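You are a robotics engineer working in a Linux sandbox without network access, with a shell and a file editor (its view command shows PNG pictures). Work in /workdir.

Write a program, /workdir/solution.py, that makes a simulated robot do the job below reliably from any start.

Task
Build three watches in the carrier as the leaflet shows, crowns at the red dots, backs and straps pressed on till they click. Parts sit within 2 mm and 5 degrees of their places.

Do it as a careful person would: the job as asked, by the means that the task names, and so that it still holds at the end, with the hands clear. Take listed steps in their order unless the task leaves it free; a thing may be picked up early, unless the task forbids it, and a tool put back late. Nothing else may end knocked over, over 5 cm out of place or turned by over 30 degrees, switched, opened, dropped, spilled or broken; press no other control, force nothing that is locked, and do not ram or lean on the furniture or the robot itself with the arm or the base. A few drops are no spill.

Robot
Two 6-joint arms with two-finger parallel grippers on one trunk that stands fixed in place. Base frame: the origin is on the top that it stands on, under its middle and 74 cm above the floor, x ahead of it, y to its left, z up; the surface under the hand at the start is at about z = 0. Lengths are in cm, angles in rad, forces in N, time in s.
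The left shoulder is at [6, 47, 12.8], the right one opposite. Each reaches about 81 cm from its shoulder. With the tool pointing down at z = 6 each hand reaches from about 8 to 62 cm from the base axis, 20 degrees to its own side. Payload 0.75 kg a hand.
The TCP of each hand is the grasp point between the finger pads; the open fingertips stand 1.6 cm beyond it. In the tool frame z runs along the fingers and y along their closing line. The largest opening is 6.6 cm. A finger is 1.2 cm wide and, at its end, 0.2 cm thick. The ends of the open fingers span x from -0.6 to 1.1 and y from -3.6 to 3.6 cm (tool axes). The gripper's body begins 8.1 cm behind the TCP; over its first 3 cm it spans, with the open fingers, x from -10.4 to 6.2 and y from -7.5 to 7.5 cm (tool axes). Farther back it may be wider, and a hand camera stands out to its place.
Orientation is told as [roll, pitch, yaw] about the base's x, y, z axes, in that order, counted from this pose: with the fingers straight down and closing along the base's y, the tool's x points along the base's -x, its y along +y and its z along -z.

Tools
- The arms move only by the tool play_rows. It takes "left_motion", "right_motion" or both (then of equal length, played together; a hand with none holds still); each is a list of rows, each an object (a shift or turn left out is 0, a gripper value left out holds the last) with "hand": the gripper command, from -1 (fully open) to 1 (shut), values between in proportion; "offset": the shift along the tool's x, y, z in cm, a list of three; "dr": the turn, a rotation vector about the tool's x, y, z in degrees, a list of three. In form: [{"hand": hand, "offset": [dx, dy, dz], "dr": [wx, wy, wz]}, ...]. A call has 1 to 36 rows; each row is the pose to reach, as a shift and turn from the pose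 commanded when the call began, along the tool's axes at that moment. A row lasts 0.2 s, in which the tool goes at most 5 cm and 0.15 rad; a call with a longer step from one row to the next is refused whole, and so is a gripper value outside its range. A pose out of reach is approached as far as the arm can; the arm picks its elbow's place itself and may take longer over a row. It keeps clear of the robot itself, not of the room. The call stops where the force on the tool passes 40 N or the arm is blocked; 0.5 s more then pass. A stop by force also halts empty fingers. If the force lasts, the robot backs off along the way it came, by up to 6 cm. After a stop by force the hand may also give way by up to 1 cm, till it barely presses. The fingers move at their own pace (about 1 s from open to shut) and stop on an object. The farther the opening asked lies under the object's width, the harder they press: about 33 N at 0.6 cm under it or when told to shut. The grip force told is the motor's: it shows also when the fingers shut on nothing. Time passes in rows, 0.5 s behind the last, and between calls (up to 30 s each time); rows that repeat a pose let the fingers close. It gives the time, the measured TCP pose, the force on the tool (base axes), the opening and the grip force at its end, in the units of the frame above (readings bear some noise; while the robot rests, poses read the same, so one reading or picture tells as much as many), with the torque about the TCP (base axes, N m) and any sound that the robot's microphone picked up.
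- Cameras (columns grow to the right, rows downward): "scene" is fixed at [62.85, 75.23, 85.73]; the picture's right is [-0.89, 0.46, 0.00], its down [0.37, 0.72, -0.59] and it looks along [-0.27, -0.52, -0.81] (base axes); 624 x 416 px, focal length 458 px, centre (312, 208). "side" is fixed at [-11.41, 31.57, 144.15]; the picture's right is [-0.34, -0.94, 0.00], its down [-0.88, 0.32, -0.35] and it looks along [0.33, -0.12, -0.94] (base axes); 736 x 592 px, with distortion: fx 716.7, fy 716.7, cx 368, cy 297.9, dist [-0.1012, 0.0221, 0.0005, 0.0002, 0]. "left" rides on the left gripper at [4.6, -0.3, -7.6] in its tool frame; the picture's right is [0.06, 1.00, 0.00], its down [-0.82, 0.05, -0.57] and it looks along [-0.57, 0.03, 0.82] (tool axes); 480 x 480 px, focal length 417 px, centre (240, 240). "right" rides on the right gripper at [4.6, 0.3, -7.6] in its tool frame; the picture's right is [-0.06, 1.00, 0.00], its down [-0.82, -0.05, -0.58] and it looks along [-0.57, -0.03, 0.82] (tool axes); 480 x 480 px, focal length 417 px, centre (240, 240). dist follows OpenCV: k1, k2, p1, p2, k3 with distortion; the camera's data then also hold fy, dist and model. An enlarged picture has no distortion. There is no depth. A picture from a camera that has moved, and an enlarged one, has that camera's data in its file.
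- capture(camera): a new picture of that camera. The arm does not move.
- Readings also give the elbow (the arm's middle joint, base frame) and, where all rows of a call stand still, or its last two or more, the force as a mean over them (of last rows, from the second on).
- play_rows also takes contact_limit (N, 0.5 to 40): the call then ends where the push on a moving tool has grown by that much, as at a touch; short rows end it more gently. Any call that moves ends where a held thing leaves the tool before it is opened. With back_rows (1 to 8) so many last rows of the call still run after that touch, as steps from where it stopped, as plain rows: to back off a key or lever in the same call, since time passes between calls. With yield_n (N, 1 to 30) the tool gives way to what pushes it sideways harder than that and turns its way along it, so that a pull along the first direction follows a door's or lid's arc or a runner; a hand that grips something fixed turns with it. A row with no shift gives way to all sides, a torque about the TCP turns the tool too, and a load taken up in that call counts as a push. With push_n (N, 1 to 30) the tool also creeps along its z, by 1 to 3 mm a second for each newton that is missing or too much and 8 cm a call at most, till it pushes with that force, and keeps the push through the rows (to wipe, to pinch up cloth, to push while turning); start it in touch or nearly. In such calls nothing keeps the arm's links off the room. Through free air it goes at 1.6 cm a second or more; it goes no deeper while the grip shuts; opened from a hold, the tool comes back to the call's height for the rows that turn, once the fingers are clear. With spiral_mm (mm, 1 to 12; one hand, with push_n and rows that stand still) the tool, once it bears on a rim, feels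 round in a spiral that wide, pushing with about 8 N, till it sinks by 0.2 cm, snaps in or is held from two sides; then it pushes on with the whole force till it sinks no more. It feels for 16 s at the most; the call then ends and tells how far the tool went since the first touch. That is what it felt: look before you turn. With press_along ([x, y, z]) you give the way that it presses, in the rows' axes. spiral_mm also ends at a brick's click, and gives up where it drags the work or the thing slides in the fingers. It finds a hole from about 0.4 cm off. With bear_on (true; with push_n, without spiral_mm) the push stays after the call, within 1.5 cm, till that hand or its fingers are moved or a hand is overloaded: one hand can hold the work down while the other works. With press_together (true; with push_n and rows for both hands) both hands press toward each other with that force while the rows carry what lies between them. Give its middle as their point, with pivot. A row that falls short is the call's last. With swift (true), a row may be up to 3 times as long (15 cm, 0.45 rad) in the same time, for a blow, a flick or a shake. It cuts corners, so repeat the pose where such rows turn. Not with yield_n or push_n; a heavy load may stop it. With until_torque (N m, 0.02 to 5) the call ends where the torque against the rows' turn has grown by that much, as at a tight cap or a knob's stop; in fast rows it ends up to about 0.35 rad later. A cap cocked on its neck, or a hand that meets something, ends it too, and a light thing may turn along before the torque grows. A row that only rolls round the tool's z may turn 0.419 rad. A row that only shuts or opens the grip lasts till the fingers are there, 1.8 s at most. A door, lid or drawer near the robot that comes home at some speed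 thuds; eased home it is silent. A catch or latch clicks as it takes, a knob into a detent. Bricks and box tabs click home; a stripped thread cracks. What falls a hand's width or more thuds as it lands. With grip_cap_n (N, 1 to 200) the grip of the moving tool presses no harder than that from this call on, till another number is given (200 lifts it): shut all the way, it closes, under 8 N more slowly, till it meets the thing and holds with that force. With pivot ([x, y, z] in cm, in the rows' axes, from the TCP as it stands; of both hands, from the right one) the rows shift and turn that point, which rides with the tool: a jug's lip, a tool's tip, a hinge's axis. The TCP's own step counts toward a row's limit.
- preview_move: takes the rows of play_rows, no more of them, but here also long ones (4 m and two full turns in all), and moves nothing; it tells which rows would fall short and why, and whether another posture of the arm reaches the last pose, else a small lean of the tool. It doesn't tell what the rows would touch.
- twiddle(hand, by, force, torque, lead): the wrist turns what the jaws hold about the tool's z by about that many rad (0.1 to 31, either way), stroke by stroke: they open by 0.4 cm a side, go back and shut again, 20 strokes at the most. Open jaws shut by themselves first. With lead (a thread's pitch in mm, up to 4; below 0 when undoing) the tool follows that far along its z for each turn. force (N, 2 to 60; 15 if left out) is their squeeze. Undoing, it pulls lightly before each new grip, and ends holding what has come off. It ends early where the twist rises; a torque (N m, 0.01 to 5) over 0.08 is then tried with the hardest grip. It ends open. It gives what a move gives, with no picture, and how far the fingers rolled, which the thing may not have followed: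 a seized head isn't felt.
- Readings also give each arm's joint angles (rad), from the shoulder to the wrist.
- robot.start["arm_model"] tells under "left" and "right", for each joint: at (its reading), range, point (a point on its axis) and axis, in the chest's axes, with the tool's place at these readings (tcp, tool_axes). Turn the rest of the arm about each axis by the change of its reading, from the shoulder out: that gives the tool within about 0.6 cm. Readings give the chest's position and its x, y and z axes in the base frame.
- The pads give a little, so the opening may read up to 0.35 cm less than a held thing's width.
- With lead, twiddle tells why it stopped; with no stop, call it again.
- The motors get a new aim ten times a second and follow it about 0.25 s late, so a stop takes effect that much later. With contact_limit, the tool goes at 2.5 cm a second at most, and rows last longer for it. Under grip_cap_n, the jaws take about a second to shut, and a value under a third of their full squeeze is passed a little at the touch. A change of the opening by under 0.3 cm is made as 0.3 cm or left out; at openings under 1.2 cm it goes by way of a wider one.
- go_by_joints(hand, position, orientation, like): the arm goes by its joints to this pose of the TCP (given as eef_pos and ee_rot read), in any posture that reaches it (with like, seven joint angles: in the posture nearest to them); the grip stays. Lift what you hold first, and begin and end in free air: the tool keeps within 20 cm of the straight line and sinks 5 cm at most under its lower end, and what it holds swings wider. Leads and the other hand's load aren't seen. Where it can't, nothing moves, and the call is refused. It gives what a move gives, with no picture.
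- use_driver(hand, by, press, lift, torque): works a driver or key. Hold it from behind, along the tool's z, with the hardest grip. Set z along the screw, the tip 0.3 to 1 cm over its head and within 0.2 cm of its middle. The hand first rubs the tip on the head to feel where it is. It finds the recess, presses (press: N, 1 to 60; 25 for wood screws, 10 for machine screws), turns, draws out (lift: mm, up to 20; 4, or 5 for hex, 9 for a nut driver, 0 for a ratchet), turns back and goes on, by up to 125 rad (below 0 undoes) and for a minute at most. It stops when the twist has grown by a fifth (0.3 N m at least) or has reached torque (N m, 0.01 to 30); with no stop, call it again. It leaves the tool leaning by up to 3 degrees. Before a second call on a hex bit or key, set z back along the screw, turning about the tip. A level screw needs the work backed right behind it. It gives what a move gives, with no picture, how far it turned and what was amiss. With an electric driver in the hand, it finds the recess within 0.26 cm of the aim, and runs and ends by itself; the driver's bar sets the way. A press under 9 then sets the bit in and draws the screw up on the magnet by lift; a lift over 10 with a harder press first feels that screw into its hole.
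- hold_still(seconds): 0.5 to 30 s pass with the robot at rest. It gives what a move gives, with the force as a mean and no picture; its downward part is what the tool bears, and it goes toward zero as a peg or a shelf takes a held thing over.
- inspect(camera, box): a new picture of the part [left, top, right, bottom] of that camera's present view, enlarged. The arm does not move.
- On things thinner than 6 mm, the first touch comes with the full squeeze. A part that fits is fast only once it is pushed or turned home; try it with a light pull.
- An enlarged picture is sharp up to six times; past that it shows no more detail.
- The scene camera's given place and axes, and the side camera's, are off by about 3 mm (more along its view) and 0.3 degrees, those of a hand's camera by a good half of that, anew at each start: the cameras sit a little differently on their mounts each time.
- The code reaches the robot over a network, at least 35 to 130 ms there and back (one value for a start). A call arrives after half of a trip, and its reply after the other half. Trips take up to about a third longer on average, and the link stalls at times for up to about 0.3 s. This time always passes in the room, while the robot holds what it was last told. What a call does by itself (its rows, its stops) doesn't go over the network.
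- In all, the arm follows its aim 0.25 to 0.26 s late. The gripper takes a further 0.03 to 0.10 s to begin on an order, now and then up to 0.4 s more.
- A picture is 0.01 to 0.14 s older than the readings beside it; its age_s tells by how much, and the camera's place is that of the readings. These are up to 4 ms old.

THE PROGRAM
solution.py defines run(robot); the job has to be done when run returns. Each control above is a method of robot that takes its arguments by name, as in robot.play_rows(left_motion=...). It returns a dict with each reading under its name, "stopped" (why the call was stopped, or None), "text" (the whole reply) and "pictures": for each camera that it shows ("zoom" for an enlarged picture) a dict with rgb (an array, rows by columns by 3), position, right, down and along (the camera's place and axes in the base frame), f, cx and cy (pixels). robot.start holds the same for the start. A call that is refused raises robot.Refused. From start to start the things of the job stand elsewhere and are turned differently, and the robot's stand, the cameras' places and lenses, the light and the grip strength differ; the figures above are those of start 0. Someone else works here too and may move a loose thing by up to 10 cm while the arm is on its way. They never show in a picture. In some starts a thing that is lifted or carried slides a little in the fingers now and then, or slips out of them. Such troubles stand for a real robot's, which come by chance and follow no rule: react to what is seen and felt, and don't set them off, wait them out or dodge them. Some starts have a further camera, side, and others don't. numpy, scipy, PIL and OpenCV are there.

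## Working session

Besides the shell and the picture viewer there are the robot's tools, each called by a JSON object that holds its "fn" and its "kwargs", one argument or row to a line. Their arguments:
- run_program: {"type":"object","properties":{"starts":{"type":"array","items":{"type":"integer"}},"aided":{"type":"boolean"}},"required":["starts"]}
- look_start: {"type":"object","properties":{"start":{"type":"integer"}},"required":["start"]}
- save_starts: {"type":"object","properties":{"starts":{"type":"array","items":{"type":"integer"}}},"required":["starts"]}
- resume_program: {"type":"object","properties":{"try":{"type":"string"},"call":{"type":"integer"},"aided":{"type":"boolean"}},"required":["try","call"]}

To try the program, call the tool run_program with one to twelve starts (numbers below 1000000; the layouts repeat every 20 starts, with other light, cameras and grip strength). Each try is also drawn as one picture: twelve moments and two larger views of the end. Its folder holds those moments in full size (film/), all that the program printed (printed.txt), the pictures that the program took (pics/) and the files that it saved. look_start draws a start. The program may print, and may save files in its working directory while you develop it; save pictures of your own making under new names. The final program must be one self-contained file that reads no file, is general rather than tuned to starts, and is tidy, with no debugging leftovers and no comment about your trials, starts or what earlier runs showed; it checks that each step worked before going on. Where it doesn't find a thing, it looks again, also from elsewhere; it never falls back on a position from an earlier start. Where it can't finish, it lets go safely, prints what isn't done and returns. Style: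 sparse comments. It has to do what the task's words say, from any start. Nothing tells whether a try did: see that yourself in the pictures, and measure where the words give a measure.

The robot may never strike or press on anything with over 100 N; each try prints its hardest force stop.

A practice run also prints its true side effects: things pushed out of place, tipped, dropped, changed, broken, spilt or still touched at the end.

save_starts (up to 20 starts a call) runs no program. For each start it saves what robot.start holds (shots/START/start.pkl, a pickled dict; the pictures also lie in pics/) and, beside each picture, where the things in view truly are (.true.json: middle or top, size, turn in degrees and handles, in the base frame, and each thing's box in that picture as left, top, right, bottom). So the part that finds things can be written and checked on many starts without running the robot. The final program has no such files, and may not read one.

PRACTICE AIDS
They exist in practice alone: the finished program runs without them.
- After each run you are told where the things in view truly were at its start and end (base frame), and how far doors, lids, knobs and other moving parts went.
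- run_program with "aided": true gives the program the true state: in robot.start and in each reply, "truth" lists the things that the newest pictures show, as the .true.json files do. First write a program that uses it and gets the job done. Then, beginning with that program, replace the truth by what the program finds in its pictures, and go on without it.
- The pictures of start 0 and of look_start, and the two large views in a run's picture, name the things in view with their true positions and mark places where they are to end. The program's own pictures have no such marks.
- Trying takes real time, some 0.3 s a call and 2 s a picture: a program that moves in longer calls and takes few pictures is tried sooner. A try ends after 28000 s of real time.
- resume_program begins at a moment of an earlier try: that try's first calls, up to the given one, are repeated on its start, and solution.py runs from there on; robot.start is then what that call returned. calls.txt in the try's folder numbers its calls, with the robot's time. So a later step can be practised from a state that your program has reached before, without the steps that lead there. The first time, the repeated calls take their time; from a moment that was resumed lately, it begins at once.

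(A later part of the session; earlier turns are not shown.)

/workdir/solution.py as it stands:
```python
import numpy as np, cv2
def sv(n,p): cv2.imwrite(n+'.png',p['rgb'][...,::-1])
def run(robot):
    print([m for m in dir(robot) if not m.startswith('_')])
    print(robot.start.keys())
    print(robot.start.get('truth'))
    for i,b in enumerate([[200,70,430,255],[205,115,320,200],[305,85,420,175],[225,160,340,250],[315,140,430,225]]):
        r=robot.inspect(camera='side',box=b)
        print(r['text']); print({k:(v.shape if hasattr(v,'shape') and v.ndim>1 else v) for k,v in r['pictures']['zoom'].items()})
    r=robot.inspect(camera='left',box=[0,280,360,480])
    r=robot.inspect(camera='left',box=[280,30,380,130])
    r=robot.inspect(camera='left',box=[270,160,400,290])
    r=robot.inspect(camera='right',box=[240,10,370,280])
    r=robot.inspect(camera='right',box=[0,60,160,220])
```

View /workdir/runs/003_start0/pics/001_zoom.png

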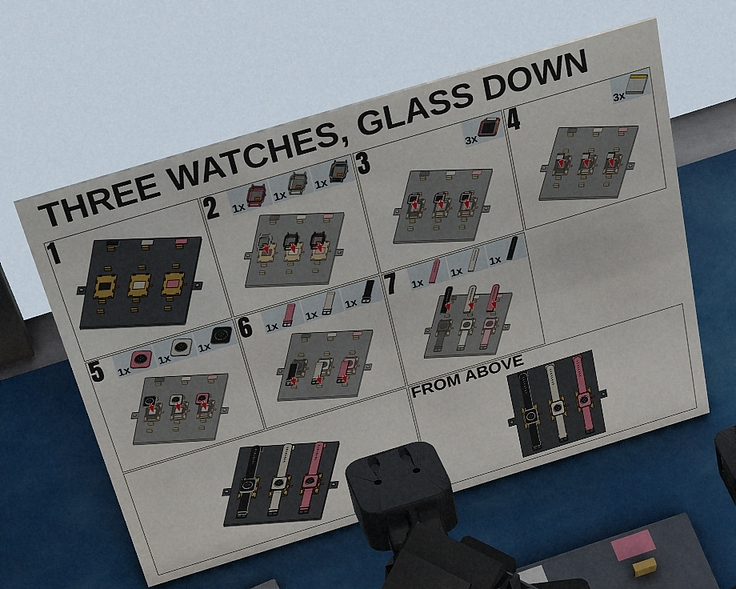

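View /workdir/runs/003_start0/pics/002_zoom.png

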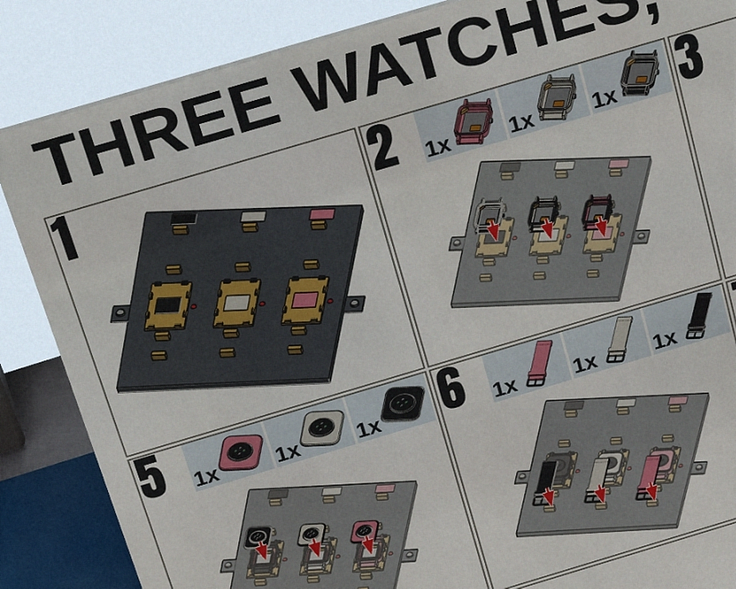

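View /workdir/runs/003_start0/pics/003_zoom.png

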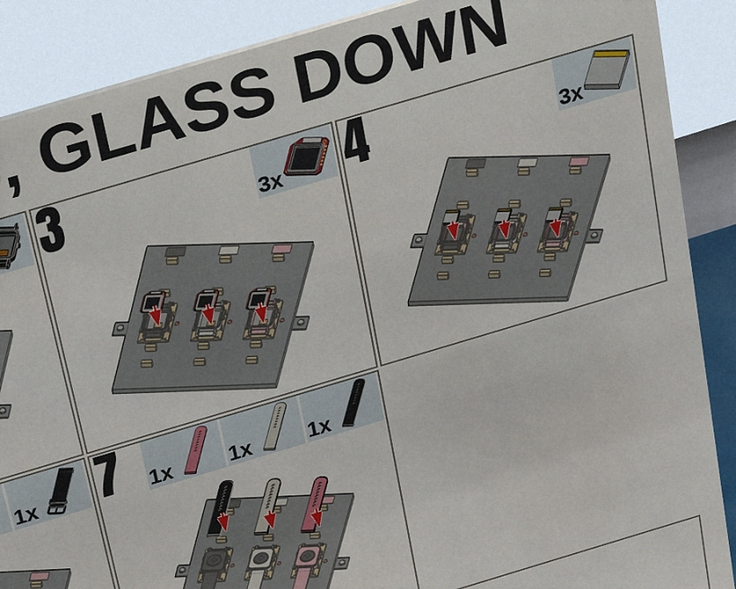

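View /workdir/runs/003_start0/pics/006_zoom.png

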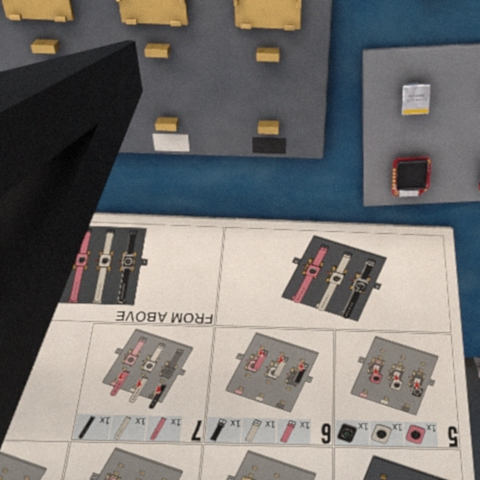

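```bash
cd /workdir; cat > mont.py <<'E'
import sys,cv2,numpy as np
def mont(out,files,cols=2,size=None):
    ims=[cv2.imread(f) if isinstance(f,str) else f for f in files]
    if size: ims=[cv2.resize(i,(size,int(size*i.shape[0]/i.shape[1])),interpolation=cv2.INTER_AREA) for i in ims]
    h=max(i.shape[0] for i in ims); w=max(i.shape[1] for i in ims)
    rows=(len(ims)+cols-1)//cols
    M=np.zeros((rows*h,cols*w,3),np.uint8)
    for k,i in enumerate(ims): M[k//cols*h:k//cols*h+i.shape[0],k%cols*w:k%cols*w+i.shape[1]]=i
    cv2.imwrite(out,M)
if __name__=='__main__':
    mont(sys.argv[1],sys.argv[4:],int(sys.argv[2]),int(sys.argv[3]) or None)
E
python3 mont.py v/a.png 2 0 runs/003_start0/pics/0{07,08,09,10}_zoom.png
```

```text
(no output)
```

View /workdir/v/a.png

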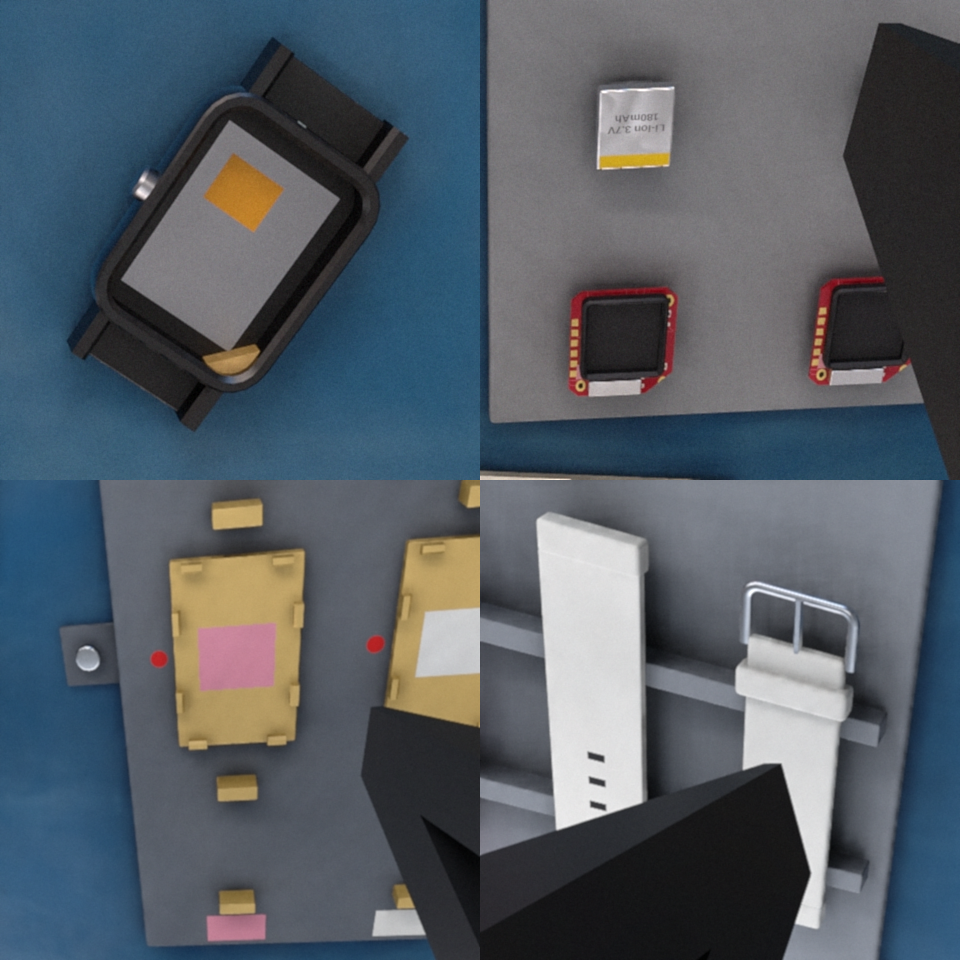

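```bash
cd /workdir; cat > lib0.py <<'E'
import numpy as np, cv2, pickle, json
from scipy.spatial.transform import Rotation as Rot
R0=np.diag([-1.,1,-1])
def rpy(r): return Rot.from_euler('xyz',r).as_matrix()@R0
def to_rpy(R): return Rot.from_matrix(R@R0).as_euler('xyz')
class Bot:
    def __init__(s,robot):
        s.r=robot; s.last=robot.start; s.log=[]
        s.cmd={h:(np.array(s.last[h+'_eef_pos'],float),rpy(s.last[h+'_ee_rot'])) for h in('left','right')}
    def pose(s,h): return np.array(s.last[h+'_eef_pos'],float),rpy(s.last[h+'_ee_rot'])
    def joint(s,h,p,r):
        s.last=s.r.go_by_joints(hand=h,position=[float(x) for x in p],orientation=[float(x) for x in r]); s.cmd[h]=(np.array(p,float),rpy(r)); s.show(h); return s.last
    def move(s,h,p,R=None,hand=None,step=3.0,hold=1,**kw):
        p0,Rc=s.cmd[h]
        if R is None:R=Rc
        R=np.array(R)
        if R.ndim==1:R=rpy(R)
        d=Rc.T@(np.array(p,float)-p0); w=Rot.from_matrix(Rc.T@R).as_rotvec()
        n=max(1,int(np.ceil(max(np.linalg.norm(d)/step,np.linalg.norm(w)/0.13))))
        rows=[]
        for k in list(range(1,n+1))+[n]*hold:
            row={'offset':(d*k/n).tolist(),'dr':np.degrees(w*k/n).tolist()}
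            if hand is not None: row['hand']=hand
            rows.append(row)
        s.last=s.r.play_rows(**{h+'_motion':rows},**kw); s.cmd[h]=(np.array(p,float),R); s.show(h); return s.last
    def show(s,h):
        l=s.last
        print(h,'cmd',s.cmd[h][0].round(2),to_rpy(s.cmd[h][1]).round(3),'got',l[h+'_eef_pos'],l[h+'_ee_rot'],'F',l[h+'_contact_force'],'op',l[h+'_opening'],l[h+'_grip_force'],l['stopped'],list(l.get('pictures',{})))
    def pic(s,cam,box=None,tag=''):
        r=s.r.capture(camera=cam) if box is None else s.r.inspect(camera=cam,box=[int(b) for b in box])
        p=r['pictures'][cam if box is None else 'zoom']
        s.log.append(dict(tag=tag,cam=cam,pic=p,read={k:v for k,v in s.last.items() if k not in('pictures','text')},truth=r.get('truth')))
        return p
    def save(s): pickle.dump(s.log,open('log.pkl','wb'))
E
cat > body.py <<'E'
def run(robot):
    b=Bot(robot)
    b.move('right',[25,-30,28],[0,0,0])
    print(b.last['text'])
    b.move('left',[25,35,28],[0,0,0])
    b.pic('side');b.pic('scene')
    for box in [[330,225,470,380],[340,270,440,350],[180,250,305,350],[470,225,600,340]]: b.pic('side',box)
    for box in [[205,120,365,245],[255,135,335,215],[230,230,360,360],[205,55,310,135]]: b.pic('scene',box)
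    for h,p,r in [('left',[33,12,20],[0,0,0]),('left',[33,12,10],[0,0,0]),('left',[33,12,5],[0,0,0]),('left',[40,12,10],[0,0.5,0]),('left',[36,14,8],[0,0,-1.2]),
                  ('left',[32,29.3,4],[0,0,0]),('left',[31,44,3],[0,0,0]),('left',[37,59,3],[0,0,0.8]),('left',[42,37,4],[0,0,0]),('left',[49,37,4],[0,0,0]),('left',[50,37,4],[0,0,1.3]),
                  ('right',[20,-18,5],[0,0,0]),('right',[30,-16,6],[0,0,0]),('right',[36,-16,5],[0,0,1.2]),('right',[30,-24,5],[0,0,1.2])]:
        b.move(h,p,r); b.pic(h); b.pic(h,[140,20,340,220])
    b.save()
E
cat lib0.py body.py > solution.py
```

```text
(no output)
```

{"fn": "run_program", "kwargs": {
  "starts": [0],
  "aided": true
}}

```text
start 0: the program ran to its end; ended at 40 s after 57 calls; force stops 0; side effects: none; picture: runs/004_start0/film.png
truly, at the start (base frame, cm): black watch case middle [32.7, 29.3, 0.5], turned -119.0 degrees; framed main board middle [49.9, 45.0, 1.5], turned -85.0 degrees; silver watch cell middle [42.3, 44.3, 1.5], turned -85.0 degrees; white watch case middle [37.7, 59.0, 0.5], turned 56.0 degrees; framed main board middle [50.6, 37.5, 1.5], turned -85.0 degrees; silver watch cell middle [43.0, 36.8, 1.5], turned -85.0 degrees; pink watch case middle [30.7, 43.9, 0.5], turned 101.0 degrees; framed main board middle [51.3, 30.1, 1.5], turned -85.0 degrees; silver watch cell middle [43.7, 29.4, 1.5], turned -85.0 degrees; black back cover middle [19.3, -26.0, 1.6], turned -111.0 degrees; black buckle strap middle [31.0, -29.7, 1.4], turned -111.0 degrees; black holed strap middle [30.6, -34.5, 1.3], turned -111.0 degrees; white back cover middle [24.6, -12.0, 1.6], turned -111.0 degrees; white buckle strap middle [37.4, -12.5, 1.4], turned -111.0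 degrees; white holed strap middle [37.1, -17.3, 1.3], turned -111.0 degrees; pink back cover middle [22.0, -19.0, 1.6], turned -111.0 degrees
truly, at the end (base frame, cm): black watch case middle [32.7, 29.3, 0.5], turned -119.0 degrees; framed main board middle [49.9, 45.0, 1.5], turned -85.0 degrees; silver watch cell middle [42.3, 44.3, 1.5], turned -85.0 degrees; white watch case middle [37.7, 59.0, 0.5], turned 56.0 degrees; framed main board middle [50.6, 37.5, 1.5], turned -85.0 degrees; silver watch cell middle [43.0, 36.8, 1.5], turned -85.0 degrees; pink watch case middle [30.7, 43.9, 0.5], turned 101.0 degrees; framed main board middle [51.3, 30.1, 1.5], turned -85.0 degrees; silver watch cell middle [43.7, 29.4, 1.5], turned -85.0 degrees; black back cover middle [19.3, -26.0, 1.6], turned -111.0 degrees; black buckle strap middle [31.0, -29.7, 1.4], turned -111.0 degrees; black holed strap middle [30.6, -34.5, 1.3], turned -111.0 degrees; white back cover middle [24.6, -12.0, 1.6], turned -111.0 degrees; white buckle strap middle [37.4, -12.5, 1.4], turned -111.0 degrees; white holed strap middle [37.1, -17.3, 1.3], turned -111.0 degrees; pink back cover middle [22.0, -19.0, 1.6], turned -111.0 degrees
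 1.258, 0.0, 1.885, 0.855]
left_elbow: [10.1, 42.3, 42.77]
right_eef_pos: [25.19, -29.89, 27.87]
right_ee_rot: [0.003, 0.002, -0.003]
right_contact_force: [6.8, 6.3, 4.8]
right_ft_torque: [0.15, -0.26, -0.02]
right_opening: 6.59
right_grip_force: 0.1
right_joint angles: [0.726, -0.325, 0.0, 1.738, 0.003, 1.728, 0.73]
right_elbow: [3.07, -49.6, 43.09]
right joints allow a turn about the tool's z of: [2.269, -3.665]
chest position: [-0.01, 0.02, 12.82]
chest axes: [[1.0, 0.0, 0.0], [0.0, 1.0, 0.0], [0.0, 0.0, 1.0]]
left cmd [25. 35. 28.] [0. 0. 0.] got [25.17, 34.97, 27.93] [0.0, 0.007, 0.002] F [4.8, -4.1, 5.3] op 6.59 0.1 None []
left cmd [33. 12. 20.] [0. 0. 0.] got [32.91, 12.08, 20.12] [-0.003, -0.002, 0.0] F [-6.2, 9.8, -4.6] op 6.59 0.1 None []
left cmd [33. 12. 10.] [0. 0. 0.] got [33.05, 11.89, 10.6] [-0.009, -0.005, 0.0] F [0.8, -1.7, 4.2] op 6.59 0.0 None []
left cmd [33. 12.  5.] [0. 0. 0.] got [33.12, 11.83, 5.62] [-0.009, -0.005, 0.0] F [1.5, -0.6, 3.6] op 6.59 0.0 None []
left cmd [40. 12. 10.] [0.  0.5 0. ] got [39.94, 11.9, 10.09] [-0.002, 0.496, -0.005] F [-15.2, 10.9, -3.1] op 6.59 0.0 None []
left cmd [36. 14.  8.] [ 0.   0.  -1.2] got [36.03, 14.04, 6.91] [-0.01, 0.021, -1.197] F [7.1, -8.6, -0.4] op 6.59 0.0 None []
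left cmd [32.  29.3  4. ] [0. 0. 0.] got [31.96, 29.14, 3.55] [0.007, 0.016, -0.008] F [7.5, -5.3, -1.7] op 6.59 0.1 None []
left cmd [31. 44.  3.] [0. 0. 0.] got [31.01, 43.64, 2.67] [-0.008, 0.016, -0.002] F [7.5, -2.2, -1.7] op 6.59 0.0 None []
left cmd [37. 59.  3.] [0.  0.  0.8] got [36.85, 58.49, 2.77] [-0.01, 0.011, 0.794] F [-7.4, -3.2, -0.6] op 6.59 0.2 None []
left cmd [42. 37.  4.] [0. 0. 0.] got [41.79, 37.07, 4.08] [-0.012, 0.004, 0.005] F [-8.8, 2.9, 0.2] op 6.59 0.1 None []
left cmd [49. 37.  4.] [0. 0. 0.] got [48.89, 36.72, 4.02] [-0.013, 0.005, 0.0] F [-11.1, 1.4, 0.0] op 6.59 0.0 None []
left cmd [50. 37.  4.] [0.  0.  1.3] got [49.66, 36.77, 4.01] [0.002, 0.01, 1.292] F [-9.9, 2.3, 0.9] op 6.59 0.1 None []
right cmd [ 20. -18.   5.] [0. 0. 0.] got [20.11, -17.78, 5.67] [0.021, -0.005, 0.0] F [1.0, 0.6, 4.9] op 6.59 0.1 None []
right cmd [ 30. -16.   6.] [0. 0. 0.] got [29.79, -16.06, 6.42] [0.014, -0.003, 0.002] F [-6.4, -7.5, -0.7] op 6.59 0.0 None []
right cmd [ 36. -16.   5.] [0.  0.  1.2] got [35.79, -15.88, 5.48] [0.002, -0.01, 1.194] F [-7.7, -7.4, -1.0] op 6.59 0.0 None []
right cmd [ 30. -24.   5.] [0.  0.  1.2] got [29.98, -23.96, 4.63] [0.01, 0.005, 1.204] F [6.8, 7.7, -2.5] op 6.59 0.1 None []
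```

```bash
cd /workdir; ls runs/004_start0 runs/004_start0/pics | tr '\n' ' '; P=runs/004_start0/pics; F=($(ls $P/*.png | grep -v 000_)); python3 mont.py v/a.png 2 0 ${F[@]:2:4}; python3 mont.py v/b.png 2 0 ${F[@]:6:4}; python3 mont.py v/c.png 3 0 ${F[10]} ${F[12]} ${F[14]} ${F[16]} ${F[18]} ${F[15]}
```

```text
runs/004_start0: calls.txt film film.png log.pkl pics printed.txt solution.py  runs/004_start0/pics: 000_left.json 000_left.png 000_right.json 000_right.png 000_scene.json 000_scene.png 000_side.json 000_side.png 004_side.json 004_side.png 005_scene.json 005_scene.png 006_zoom.json 006_zoom.png 007_zoom.json 007_zoom.png 008_zoom.json 008_zoom.png 009_zoom.json 009_zoom.png 010_zoom.json 010_zoom.png 011_zoom.json 011_zoom.png 012_zoom.json 012_zoom.png 013_zoom.json 013_zoom.png 015_left.json 015_left.png 016_zoom.json 016_zoom.png 018_left.json 018_left.png 020_zoom.json 020_zoom.png 022_left.json 022_left.png 023_zoom.json 023_zoom.png 025_left.json 025_left.png 026_zoom.json 026_zoom.png 029_left.json 029_left.png 030_zoom.json 030_zoom.png 032_left.json 032_left.png 033_zoom.json 033_zoom.png 035_left.json 035_left.png 036_zoom.json 036_zoom.png 039_left.json 039_left.png 040_zoom.json 040_zoom.png 042_left.json 042_left.png 043_zoom.json 043_zoom.png 045_left.json 045_left.png 046_zoom.json 046_zoom.png 049_left.json 049_left.png 050_zoom.json 050_zoom.png 052_right.json 052_right.png 053_zoom.json 053_zoom.png 055_right.json 055_right.png 056_zoom.json 056_zoom.png 059_right.json 059_right.png 060_zoom.json 060_zoom.png 062_right.json 062_right.png 063_zoom.json 063_zoom.png 
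```

View /workdir/v/a.png

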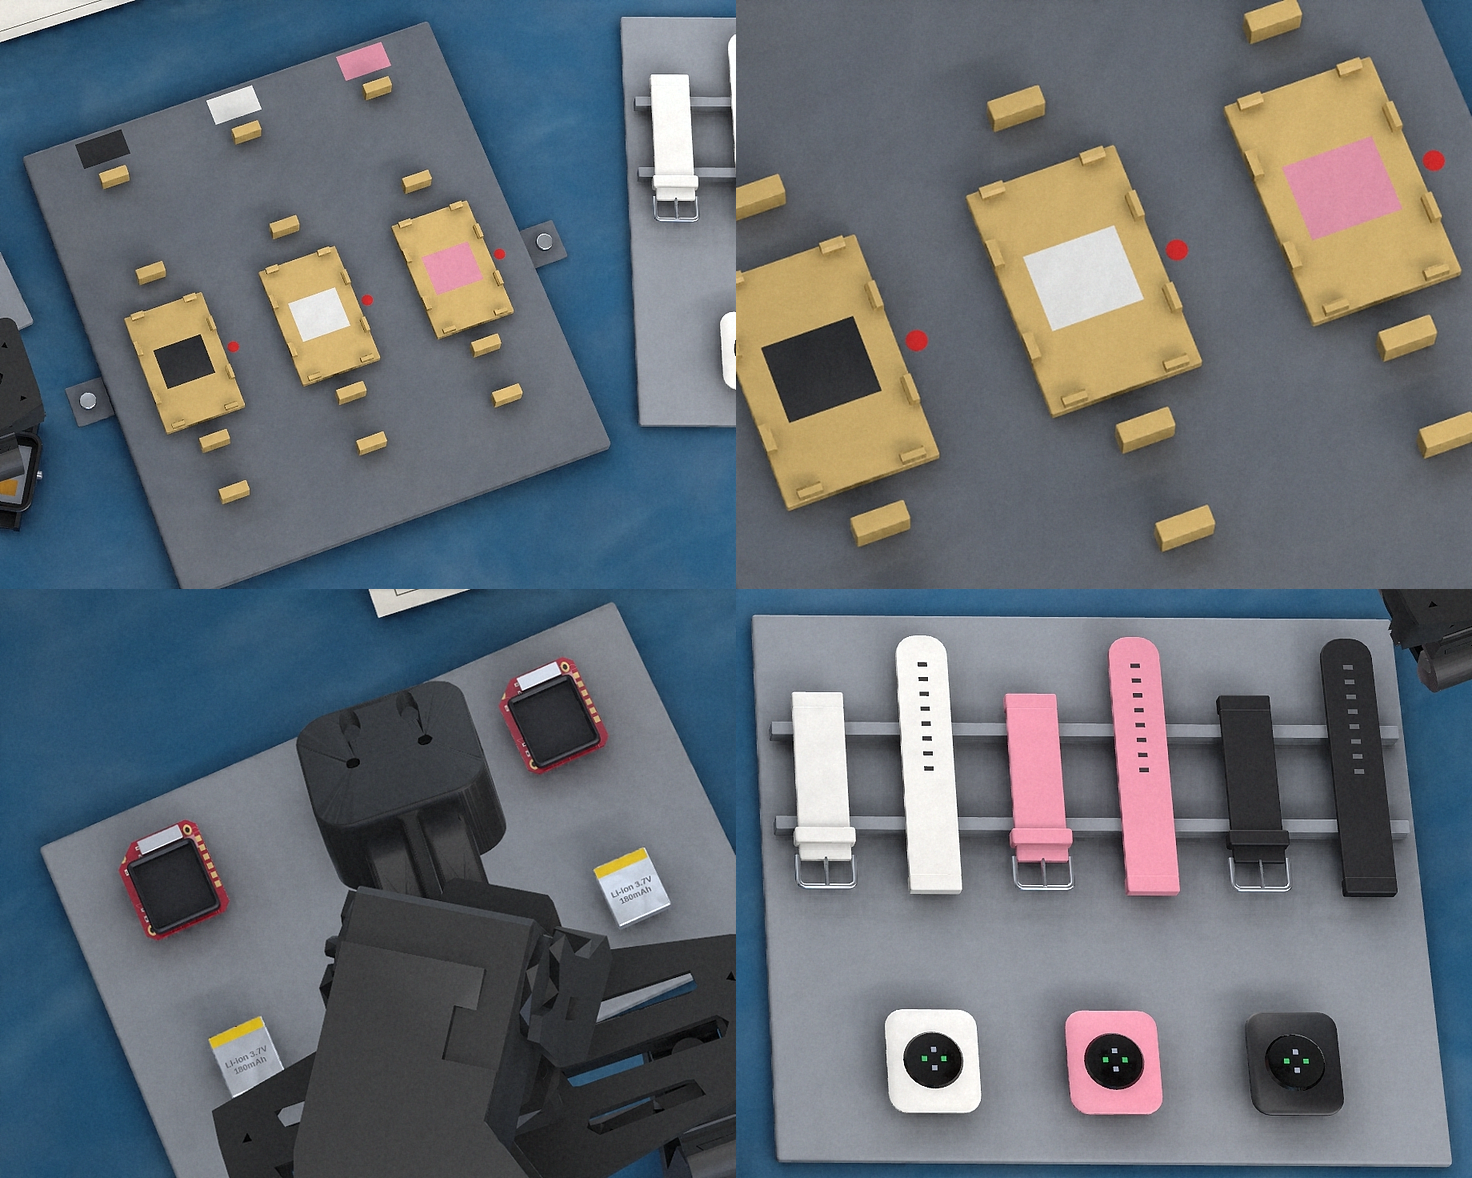

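View /workdir/v/c.png

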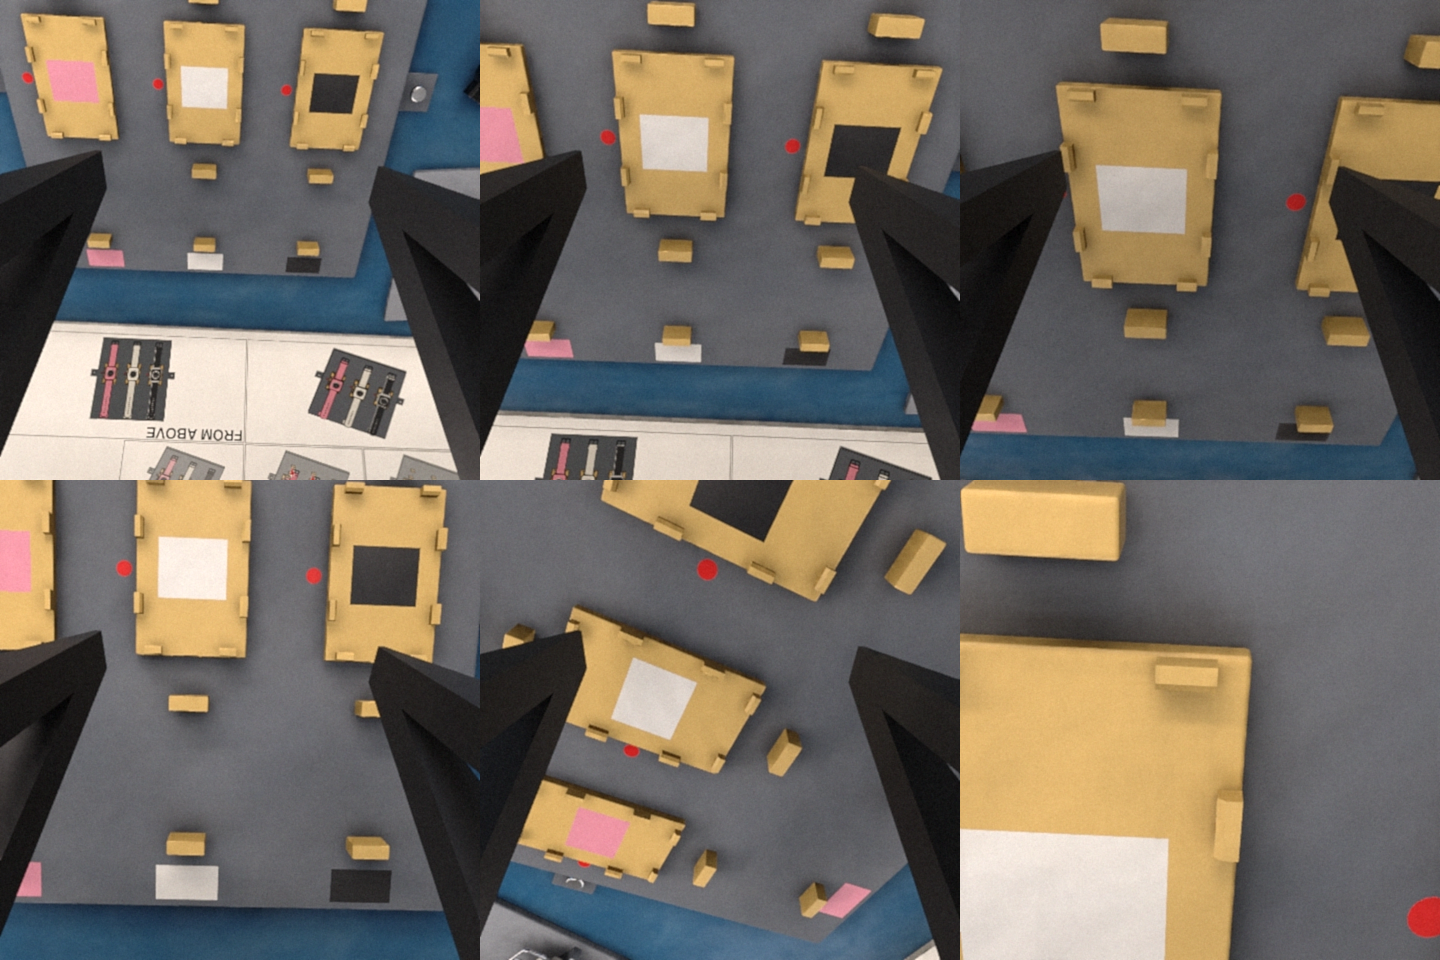

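```bash
cd /workdir; P=runs/004_start0/pics; python3 mont.py v/a.png 3 0 $P/032_left.png $P/035_left.png $P/039_left.png $P/042_left.png $P/045_left.png $P/049_left.png;  python3 mont.py v/b.png 3 0 $P/052_right.png $P/055_right.png $P/059_right.png $P/062_right.png $P/053_zoom.png $P/046_zoom.png
```

```text
(no output)
```

View /workdir/v/a.png

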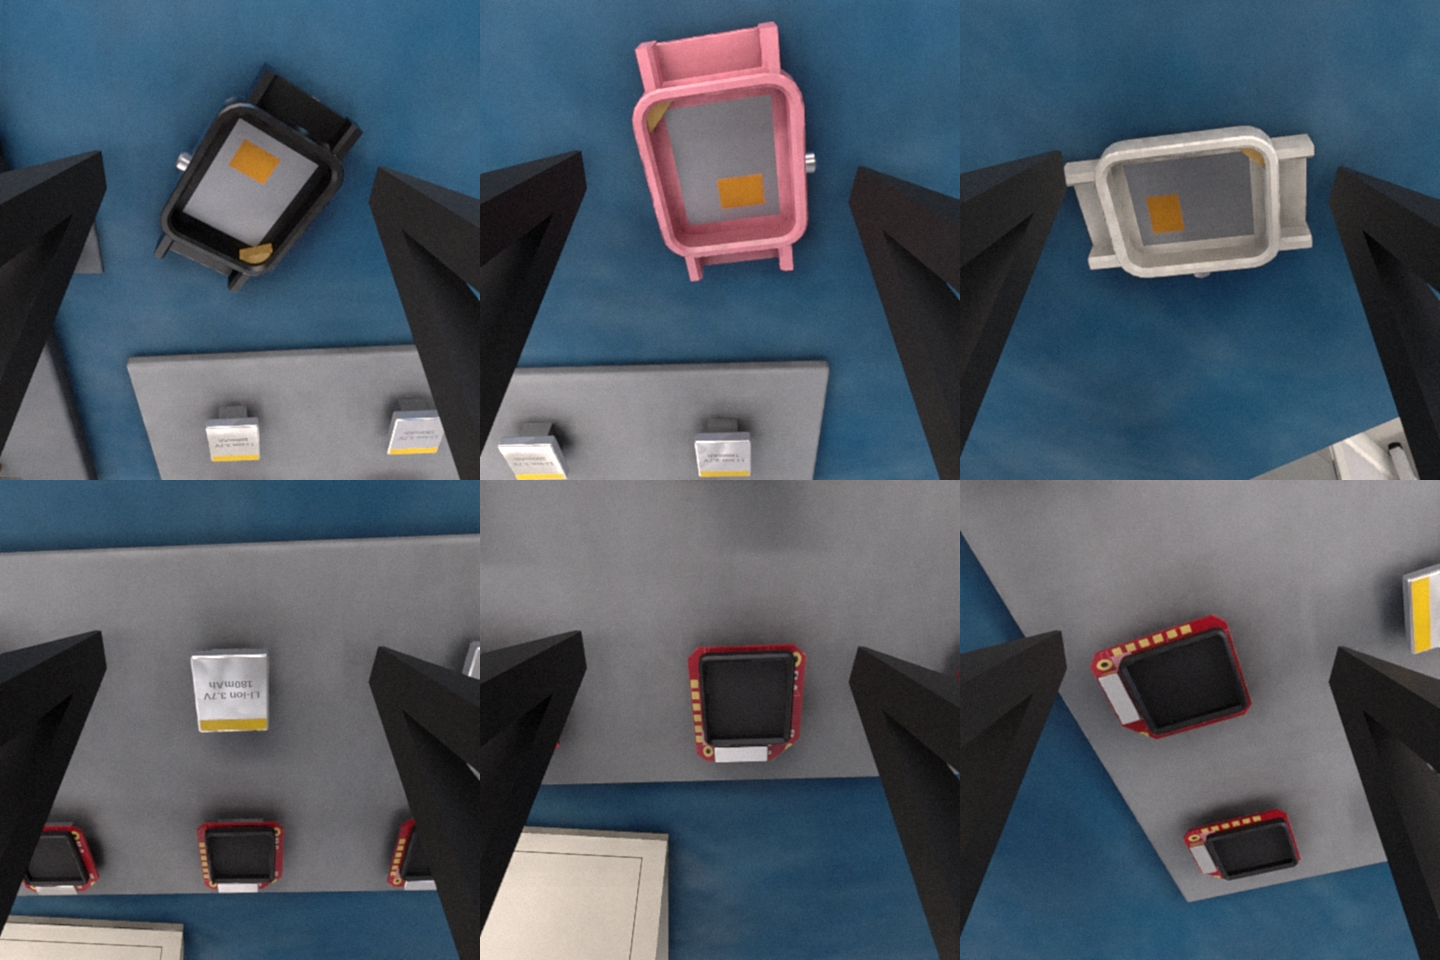

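View /workdir/v/b.png

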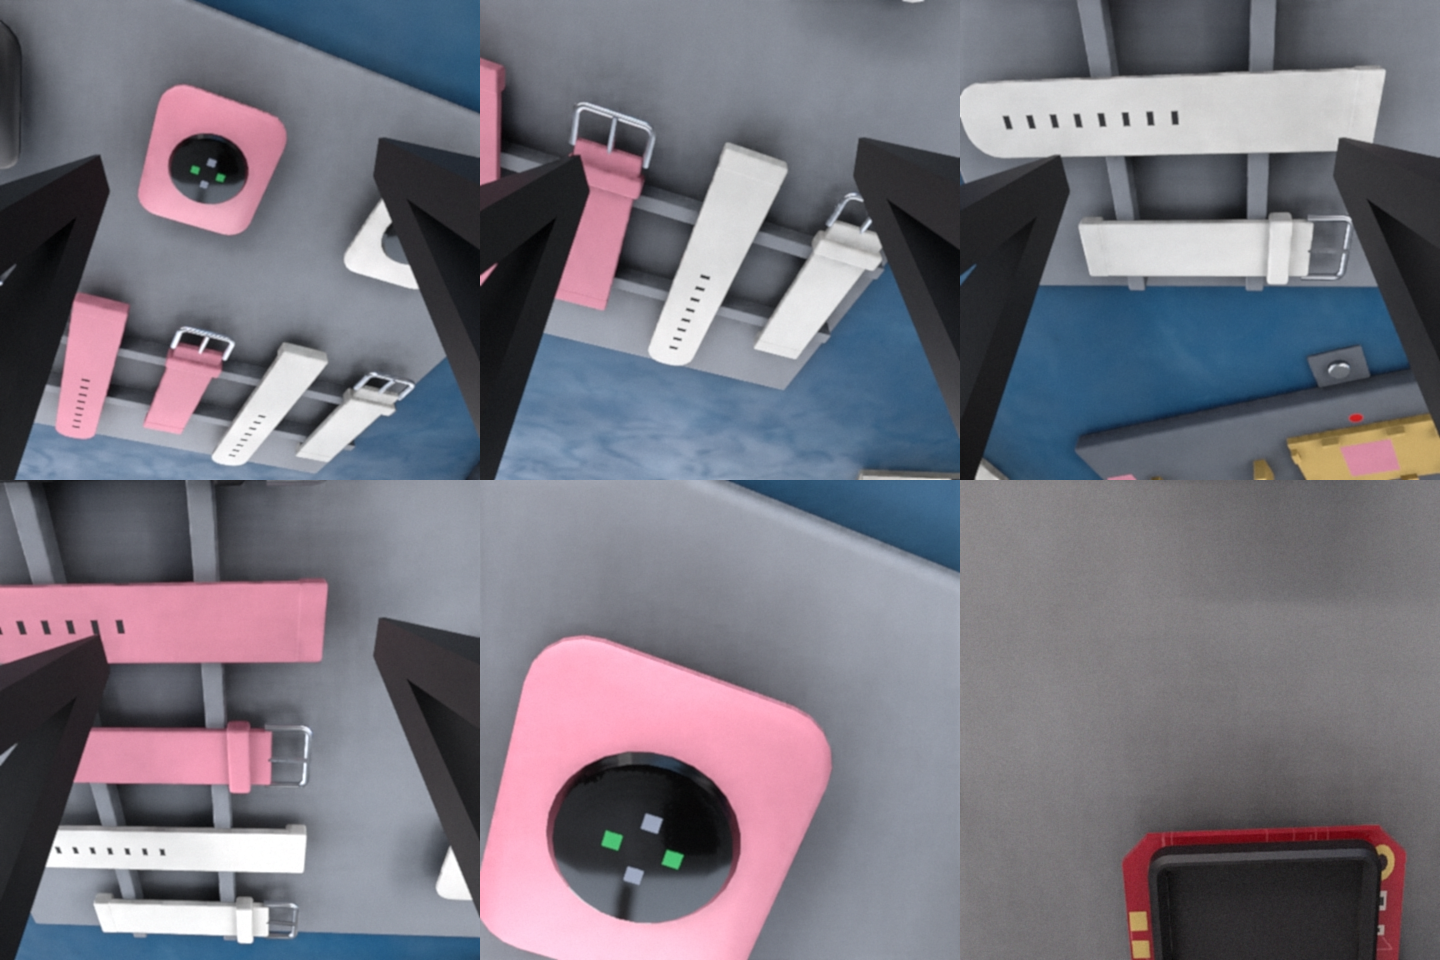

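```bash
cd /workdir; cat > geo.py <<'E'
import numpy as np, cv2, pickle, json
from scipy.spatial.transform import Rotation as Rot
def loadpic(path):
    p=json.load(open(path[:-4]+'.json')); p={k:(np.array(v) if isinstance(v,list) else v) for k,v in p.items()}
    p['rgb']=cv2.imread(path)[...,::-1].copy(); return p
def camT(p):
    R=np.array([p['right'],p['down'],p['along']],float).T
    u,_,vt=np.linalg.svd(R); T=np.eye(4); T[:3,:3]=u@vt; T[:3,3]=p['position']; return T
def frame(x,y,z,yaw):
    T=np.eye(4); T[:3,:3]=Rot.from_euler('z',yaw,degrees=True).as_matrix(); T[:3,3]=x,y,z; return T
def proj(p,M,X):
    Y=X@M[:3,:3].T+M[:3,3]
    return Y[...,:2]/Y[...,2:]*p['f']+[p['cx']-.5,p['cy']-.5]
def back(p,uv,z,T=None):
    T=camT(p) if T is None else T
    d=T[:3,:3]@[(uv[0]+.5-p['cx'])/p['f'],(uv[1]+.5-p['cy'])/p['f'],1]
    return T[:3,3]+d*(z-T[2,3])/d[2]
def rect(p,M,hx,hy,s,z=0,grid=1.0,c=(0,0),gain=1):
    xs=c[0]+np.arange(-hx,hx,1/s); ys=c[1]-np.arange(-hy,hy,1/s)
    X,Y=np.meshgrid(xs,ys); uv=proj(p,M,np.dstack([X,Y,X*0+z])).astype(np.float32)
    im=cv2.remap(p['rgb'],uv[...,0],uv[...,1],cv2.INTER_CUBIC)[...,::-1].copy()
    if gain!=1: im=(255*(im/255.)**(1/gain)).astype(np.uint8)
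    if grid:
        for g in np.arange(-40,40,grid):
            for h in np.arange(-40,40,grid):
                u,v=int(round((g-xs[0])*s)),int(round((ys[0]-h)*s))
                if 0<=u<im.shape[1] and 0<=v<im.shape[0]: cv2.circle(im,(u,v),2 if (g==0 or h==0) else 1,(0,255,0),-1)
    return im
E
python3 -c "
from geo import *
p=loadpic('runs/004_start0/pics/006_zoom.png')
for z in (1.0,1.3):
  d=[back(p,uv,z) for uv in [(233.5,346.5),(367,300),(499.5,254)]]
  print(np.round(d,2),np.linalg.norm(d[0]-d[2])/2,np.degrees(np.arctan2(*(d[2]-d[0])[1::-1])))
c=back(p,(319.5,314.5),1.5);print(c)
a=np.degrees(np.arctan2(*(d[2]-d[0])[1::-1]))
M=np.linalg.inv(camT(p))@frame(*c,a)
cv2.imwrite('v/a.png',rect(p,M,15,15,40))
"
```

```text
[[34.61 15.4   1.  ]
 [34.62  7.43  1.  ]
 [34.62 -0.58  1.  ]] 7.988628465279168 -89.97158385333348
[[34.52 15.43  1.3 ]
 [34.53  7.48  1.3 ]
 [34.53 -0.51  1.3 ]] 7.971886666190213 -89.97158385333347
[34.57238514 10.30874306  1.5       ]
```

View /workdir/v/a.png

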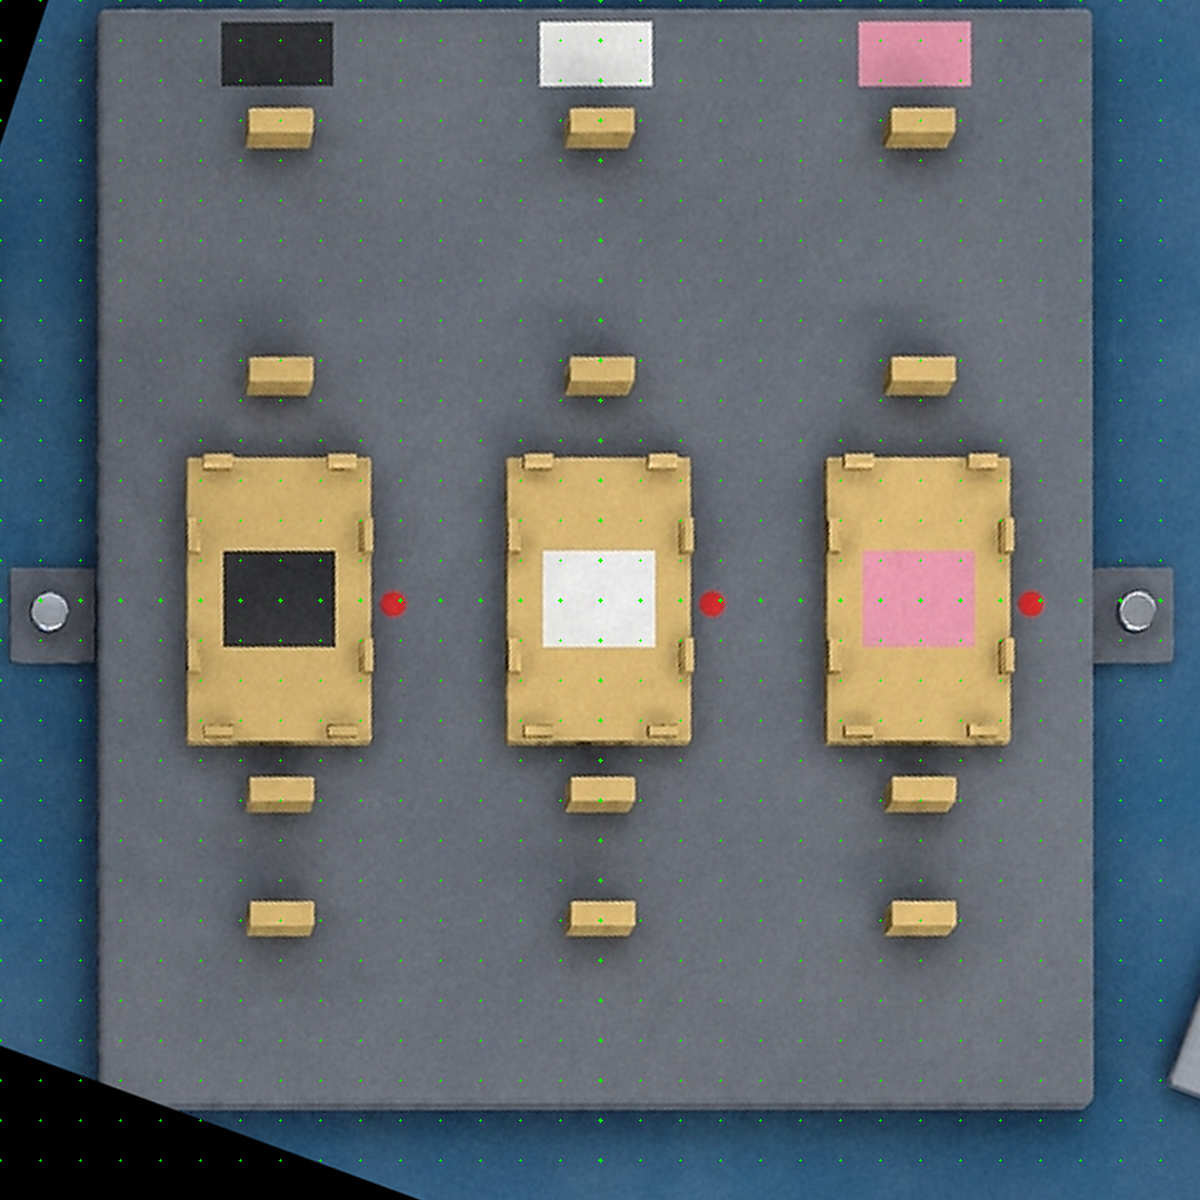

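```bash
cd /workdir; cat > body.py <<'E'
def view(b,h,c,yaw,pitch,dist=13.5,half=110,tag=''):
    R=rpy([0,pitch,yaw]); s=-1 if h=='left' else 1
    cam=np.array([4.6,0.3*s,-7.6]); ray=np.array([-0.57,0,0.82])+0.2*np.array([0.82,0,0.57]); ray/=np.linalg.norm(ray)
    p=np.array(c)-R@(cam+ray*dist)
    p[2]=max(p[2],c[2]+3.0)
    b.move(h,b.cmd[h][0]*[1,1,0]+[0,0,max(p[2],b.cmd[h][0][2])+1]); b.move(h,p+[0,0,1],R); b.move(h,p,R)
    q=b.pic(h,tag=tag+'_full')
    d=np.array(c)-q['position']; u=q['cx']+q['f']*(d@q['right'])/(d@q['along']); v=q['cy']+q['f']*(d@q['down'])/(d@q['along'])
    u=np.clip(u,half,480-half); v=np.clip(v,half,480-half)
    if half<240: b.pic(h,[u-half,v-half,u+half,v+half],tag=tag)
def run(robot):
    b=Bot(robot); b.show=lambda h:None
    b.move('right',[25,-35,15],[0,0,0]); b.move('left',[20,35,25],[0,0,0]); b.move('left',[22,28,6],[0,0,0])
    for g in (-1,-0.3,0.4,1):
        b.move('left',[22,28,6],hand=g,hold=5); b.pic('left',tag='finger'); 
    b.pic('left',[180,120,300,240],tag='fingerz')
    b.move('left',[22,28,6],hand=-1,hold=5); b.pic('left',[40,120,160,240],tag='fingerz'); b.pic('left',[320,120,440,240],tag='fingerz')
    V=[(0,0),(0,0.5),(0,-0.45),(-1.5,0),(-1.5,-0.45),(0.9,-0.1),(-2.6,0)]
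    for yaw,pitch in V: view(b,'left',[30.7,43.9,0.5],yaw,pitch,half=135,tag='case')
    for yaw,pitch in V[:6]: view(b,'left',[42.3,44.3,1.5],yaw,pitch,half=75,tag='cell')
    for yaw,pitch in V[:6]: view(b,'left',[49.9,45,1.5],yaw,pitch,half=95,tag='board')
    b.move('left',[35,25,12],[0,0,0])
    for yaw,pitch in [(0,0),(0,0.5),(0,-0.45),(-1.5,0),(-1.5,-0.45),(-2.4,0)]: view(b,'left',[34.6,10.3,1.5],yaw,pitch,dist=15,half=130,tag='nest')
    b.move('left',[25,35,15],[0,0,0])
    V=[(0,0),(0,0.5),(0,-0.45),(1.2,0),(1.2,-0.45),(2.4,0)]
    for yaw,pitch in V: view(b,'right',[24.6,-12,1.6],yaw-0.37,pitch,half=105,tag='back')
    V=[(-0.37,0),(-0.37,0.5),(1.2,0.4),(1.2,-0.45),(2.4,0)]
    for yaw,pitch in V: view(b,'right',[37.2,-15,1.4],yaw,pitch,dist=16,half=170,tag='strap')
    b.move('right',[35,-10,15],[0,0,0])
    for yaw,pitch in [(0,0),(1.5,0),(1.5,-0.45)]: view(b,'right',[34.6,10.3,1.5],yaw,pitch,dist=22,half=240,tag='nestr')
    b.move('right',[30,-25,20],[0,0,0])
    b.move('left',[42,52,45],[0,0,-0.5]); q=b.pic('scene',tag='scene')
    for yaw in (-0.5,1.05):
        b.move('left',[42,52,45],[0,-0.6,yaw+0.0])
        d=np.array([42,52,46])-q['position']; u=q['cx']+q['f']*(d@q['right'])/(d@q['along']); v=q['cy']+q['f']*(d@q['down'])/(d@q['along'])
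        b.pic('scene',[u-105,v-70,u+105,v+70],tag='hand')
    b.save()
E
cat lib0.py body.py > solution.py
```

```text
(no output)
```

{"fn": "run_program", "kwargs": {
  "starts": [0]
}}

```text
start 0: the program ran to its end; ended at 216 s after 217 calls; force stops 0; side effects: none; picture: runs/005_start0/film.png
truly, at the start (base frame, cm): black watch case middle [32.7, 29.3, 0.5], turned -119.0 degrees; framed main board middle [49.9, 45.0, 1.5], turned -85.0 degrees; silver watch cell middle [42.3, 44.3, 1.5], turned -85.0 degrees; white watch case middle [37.7, 59.0, 0.5], turned 56.0 degrees; framed main board middle [50.6, 37.5, 1.5], turned -85.0 degrees; silver watch cell middle [43.0, 36.8, 1.5], turned -85.0 degrees; pink watch case middle [30.7, 43.9, 0.5], turned 101.0 degrees; framed main board middle [51.3, 30.1, 1.5], turned -85.0 degrees; silver watch cell middle [43.7, 29.4, 1.5], turned -85.0 degrees; black back cover middle [19.3, -26.0, 1.6], turned -111.0 degrees; black buckle strap middle [31.0, -29.7, 1.4], turned -111.0 degrees; black holed strap middle [30.6, -34.5, 1.3], turned -111.0 degrees; white back cover middle [24.6, -12.0, 1.6], turned -111.0 degrees; white buckle strap middle [37.4, -12.5, 1.4], turned -111.0 degrees; white holed strap middle [37.1, -17.3, 1.3], turned -111.0 degrees; pink back cover middle [22.0, -19.0, 1.6], turned -111.0 degrees
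truly, at the end (base frame, cm): black watch case middle [32.7, 29.3, 0.5], turned -119.0 degrees; framed main board middle [49.9, 45.0, 1.5], turned -85.0 degrees; silver watch cell middle [42.3, 44.3, 1.5], turned -85.0 degrees; white watch case middle [37.7, 59.0, 0.5], turned 56.0 degrees; framed main board middle [50.6, 37.5, 1.5], turned -85.0 degrees; silver watch cell middle [43.0, 36.8, 1.5], turned -85.0 degrees; pink watch case middle [30.7, 43.9, 0.5], turned 101.0 degrees; framed main board middle [51.3, 30.1, 1.5], turned -85.0 degrees; silver watch cell middle [43.7, 29.4, 1.5], turned -85.0 degrees; black back cover middle [19.3, -26.0, 1.6], turned -111.0 degrees; black buckle strap middle [31.0, -29.7, 1.4], turned -111.0 degrees; black holed strap middle [30.6, -34.5, 1.3], turned -111.0 degrees; white back cover middle [24.6, -12.0, 1.6], turned -111.0 degrees; white buckle strap middle [37.4, -12.5, 1.4], turned -111.0 degrees; white holed strap middle [37.1, -17.3, 1.3], turned -111.0 degrees; pink back cover middle [22.0, -19.0, 1.6], turned -111.0 degrees
```

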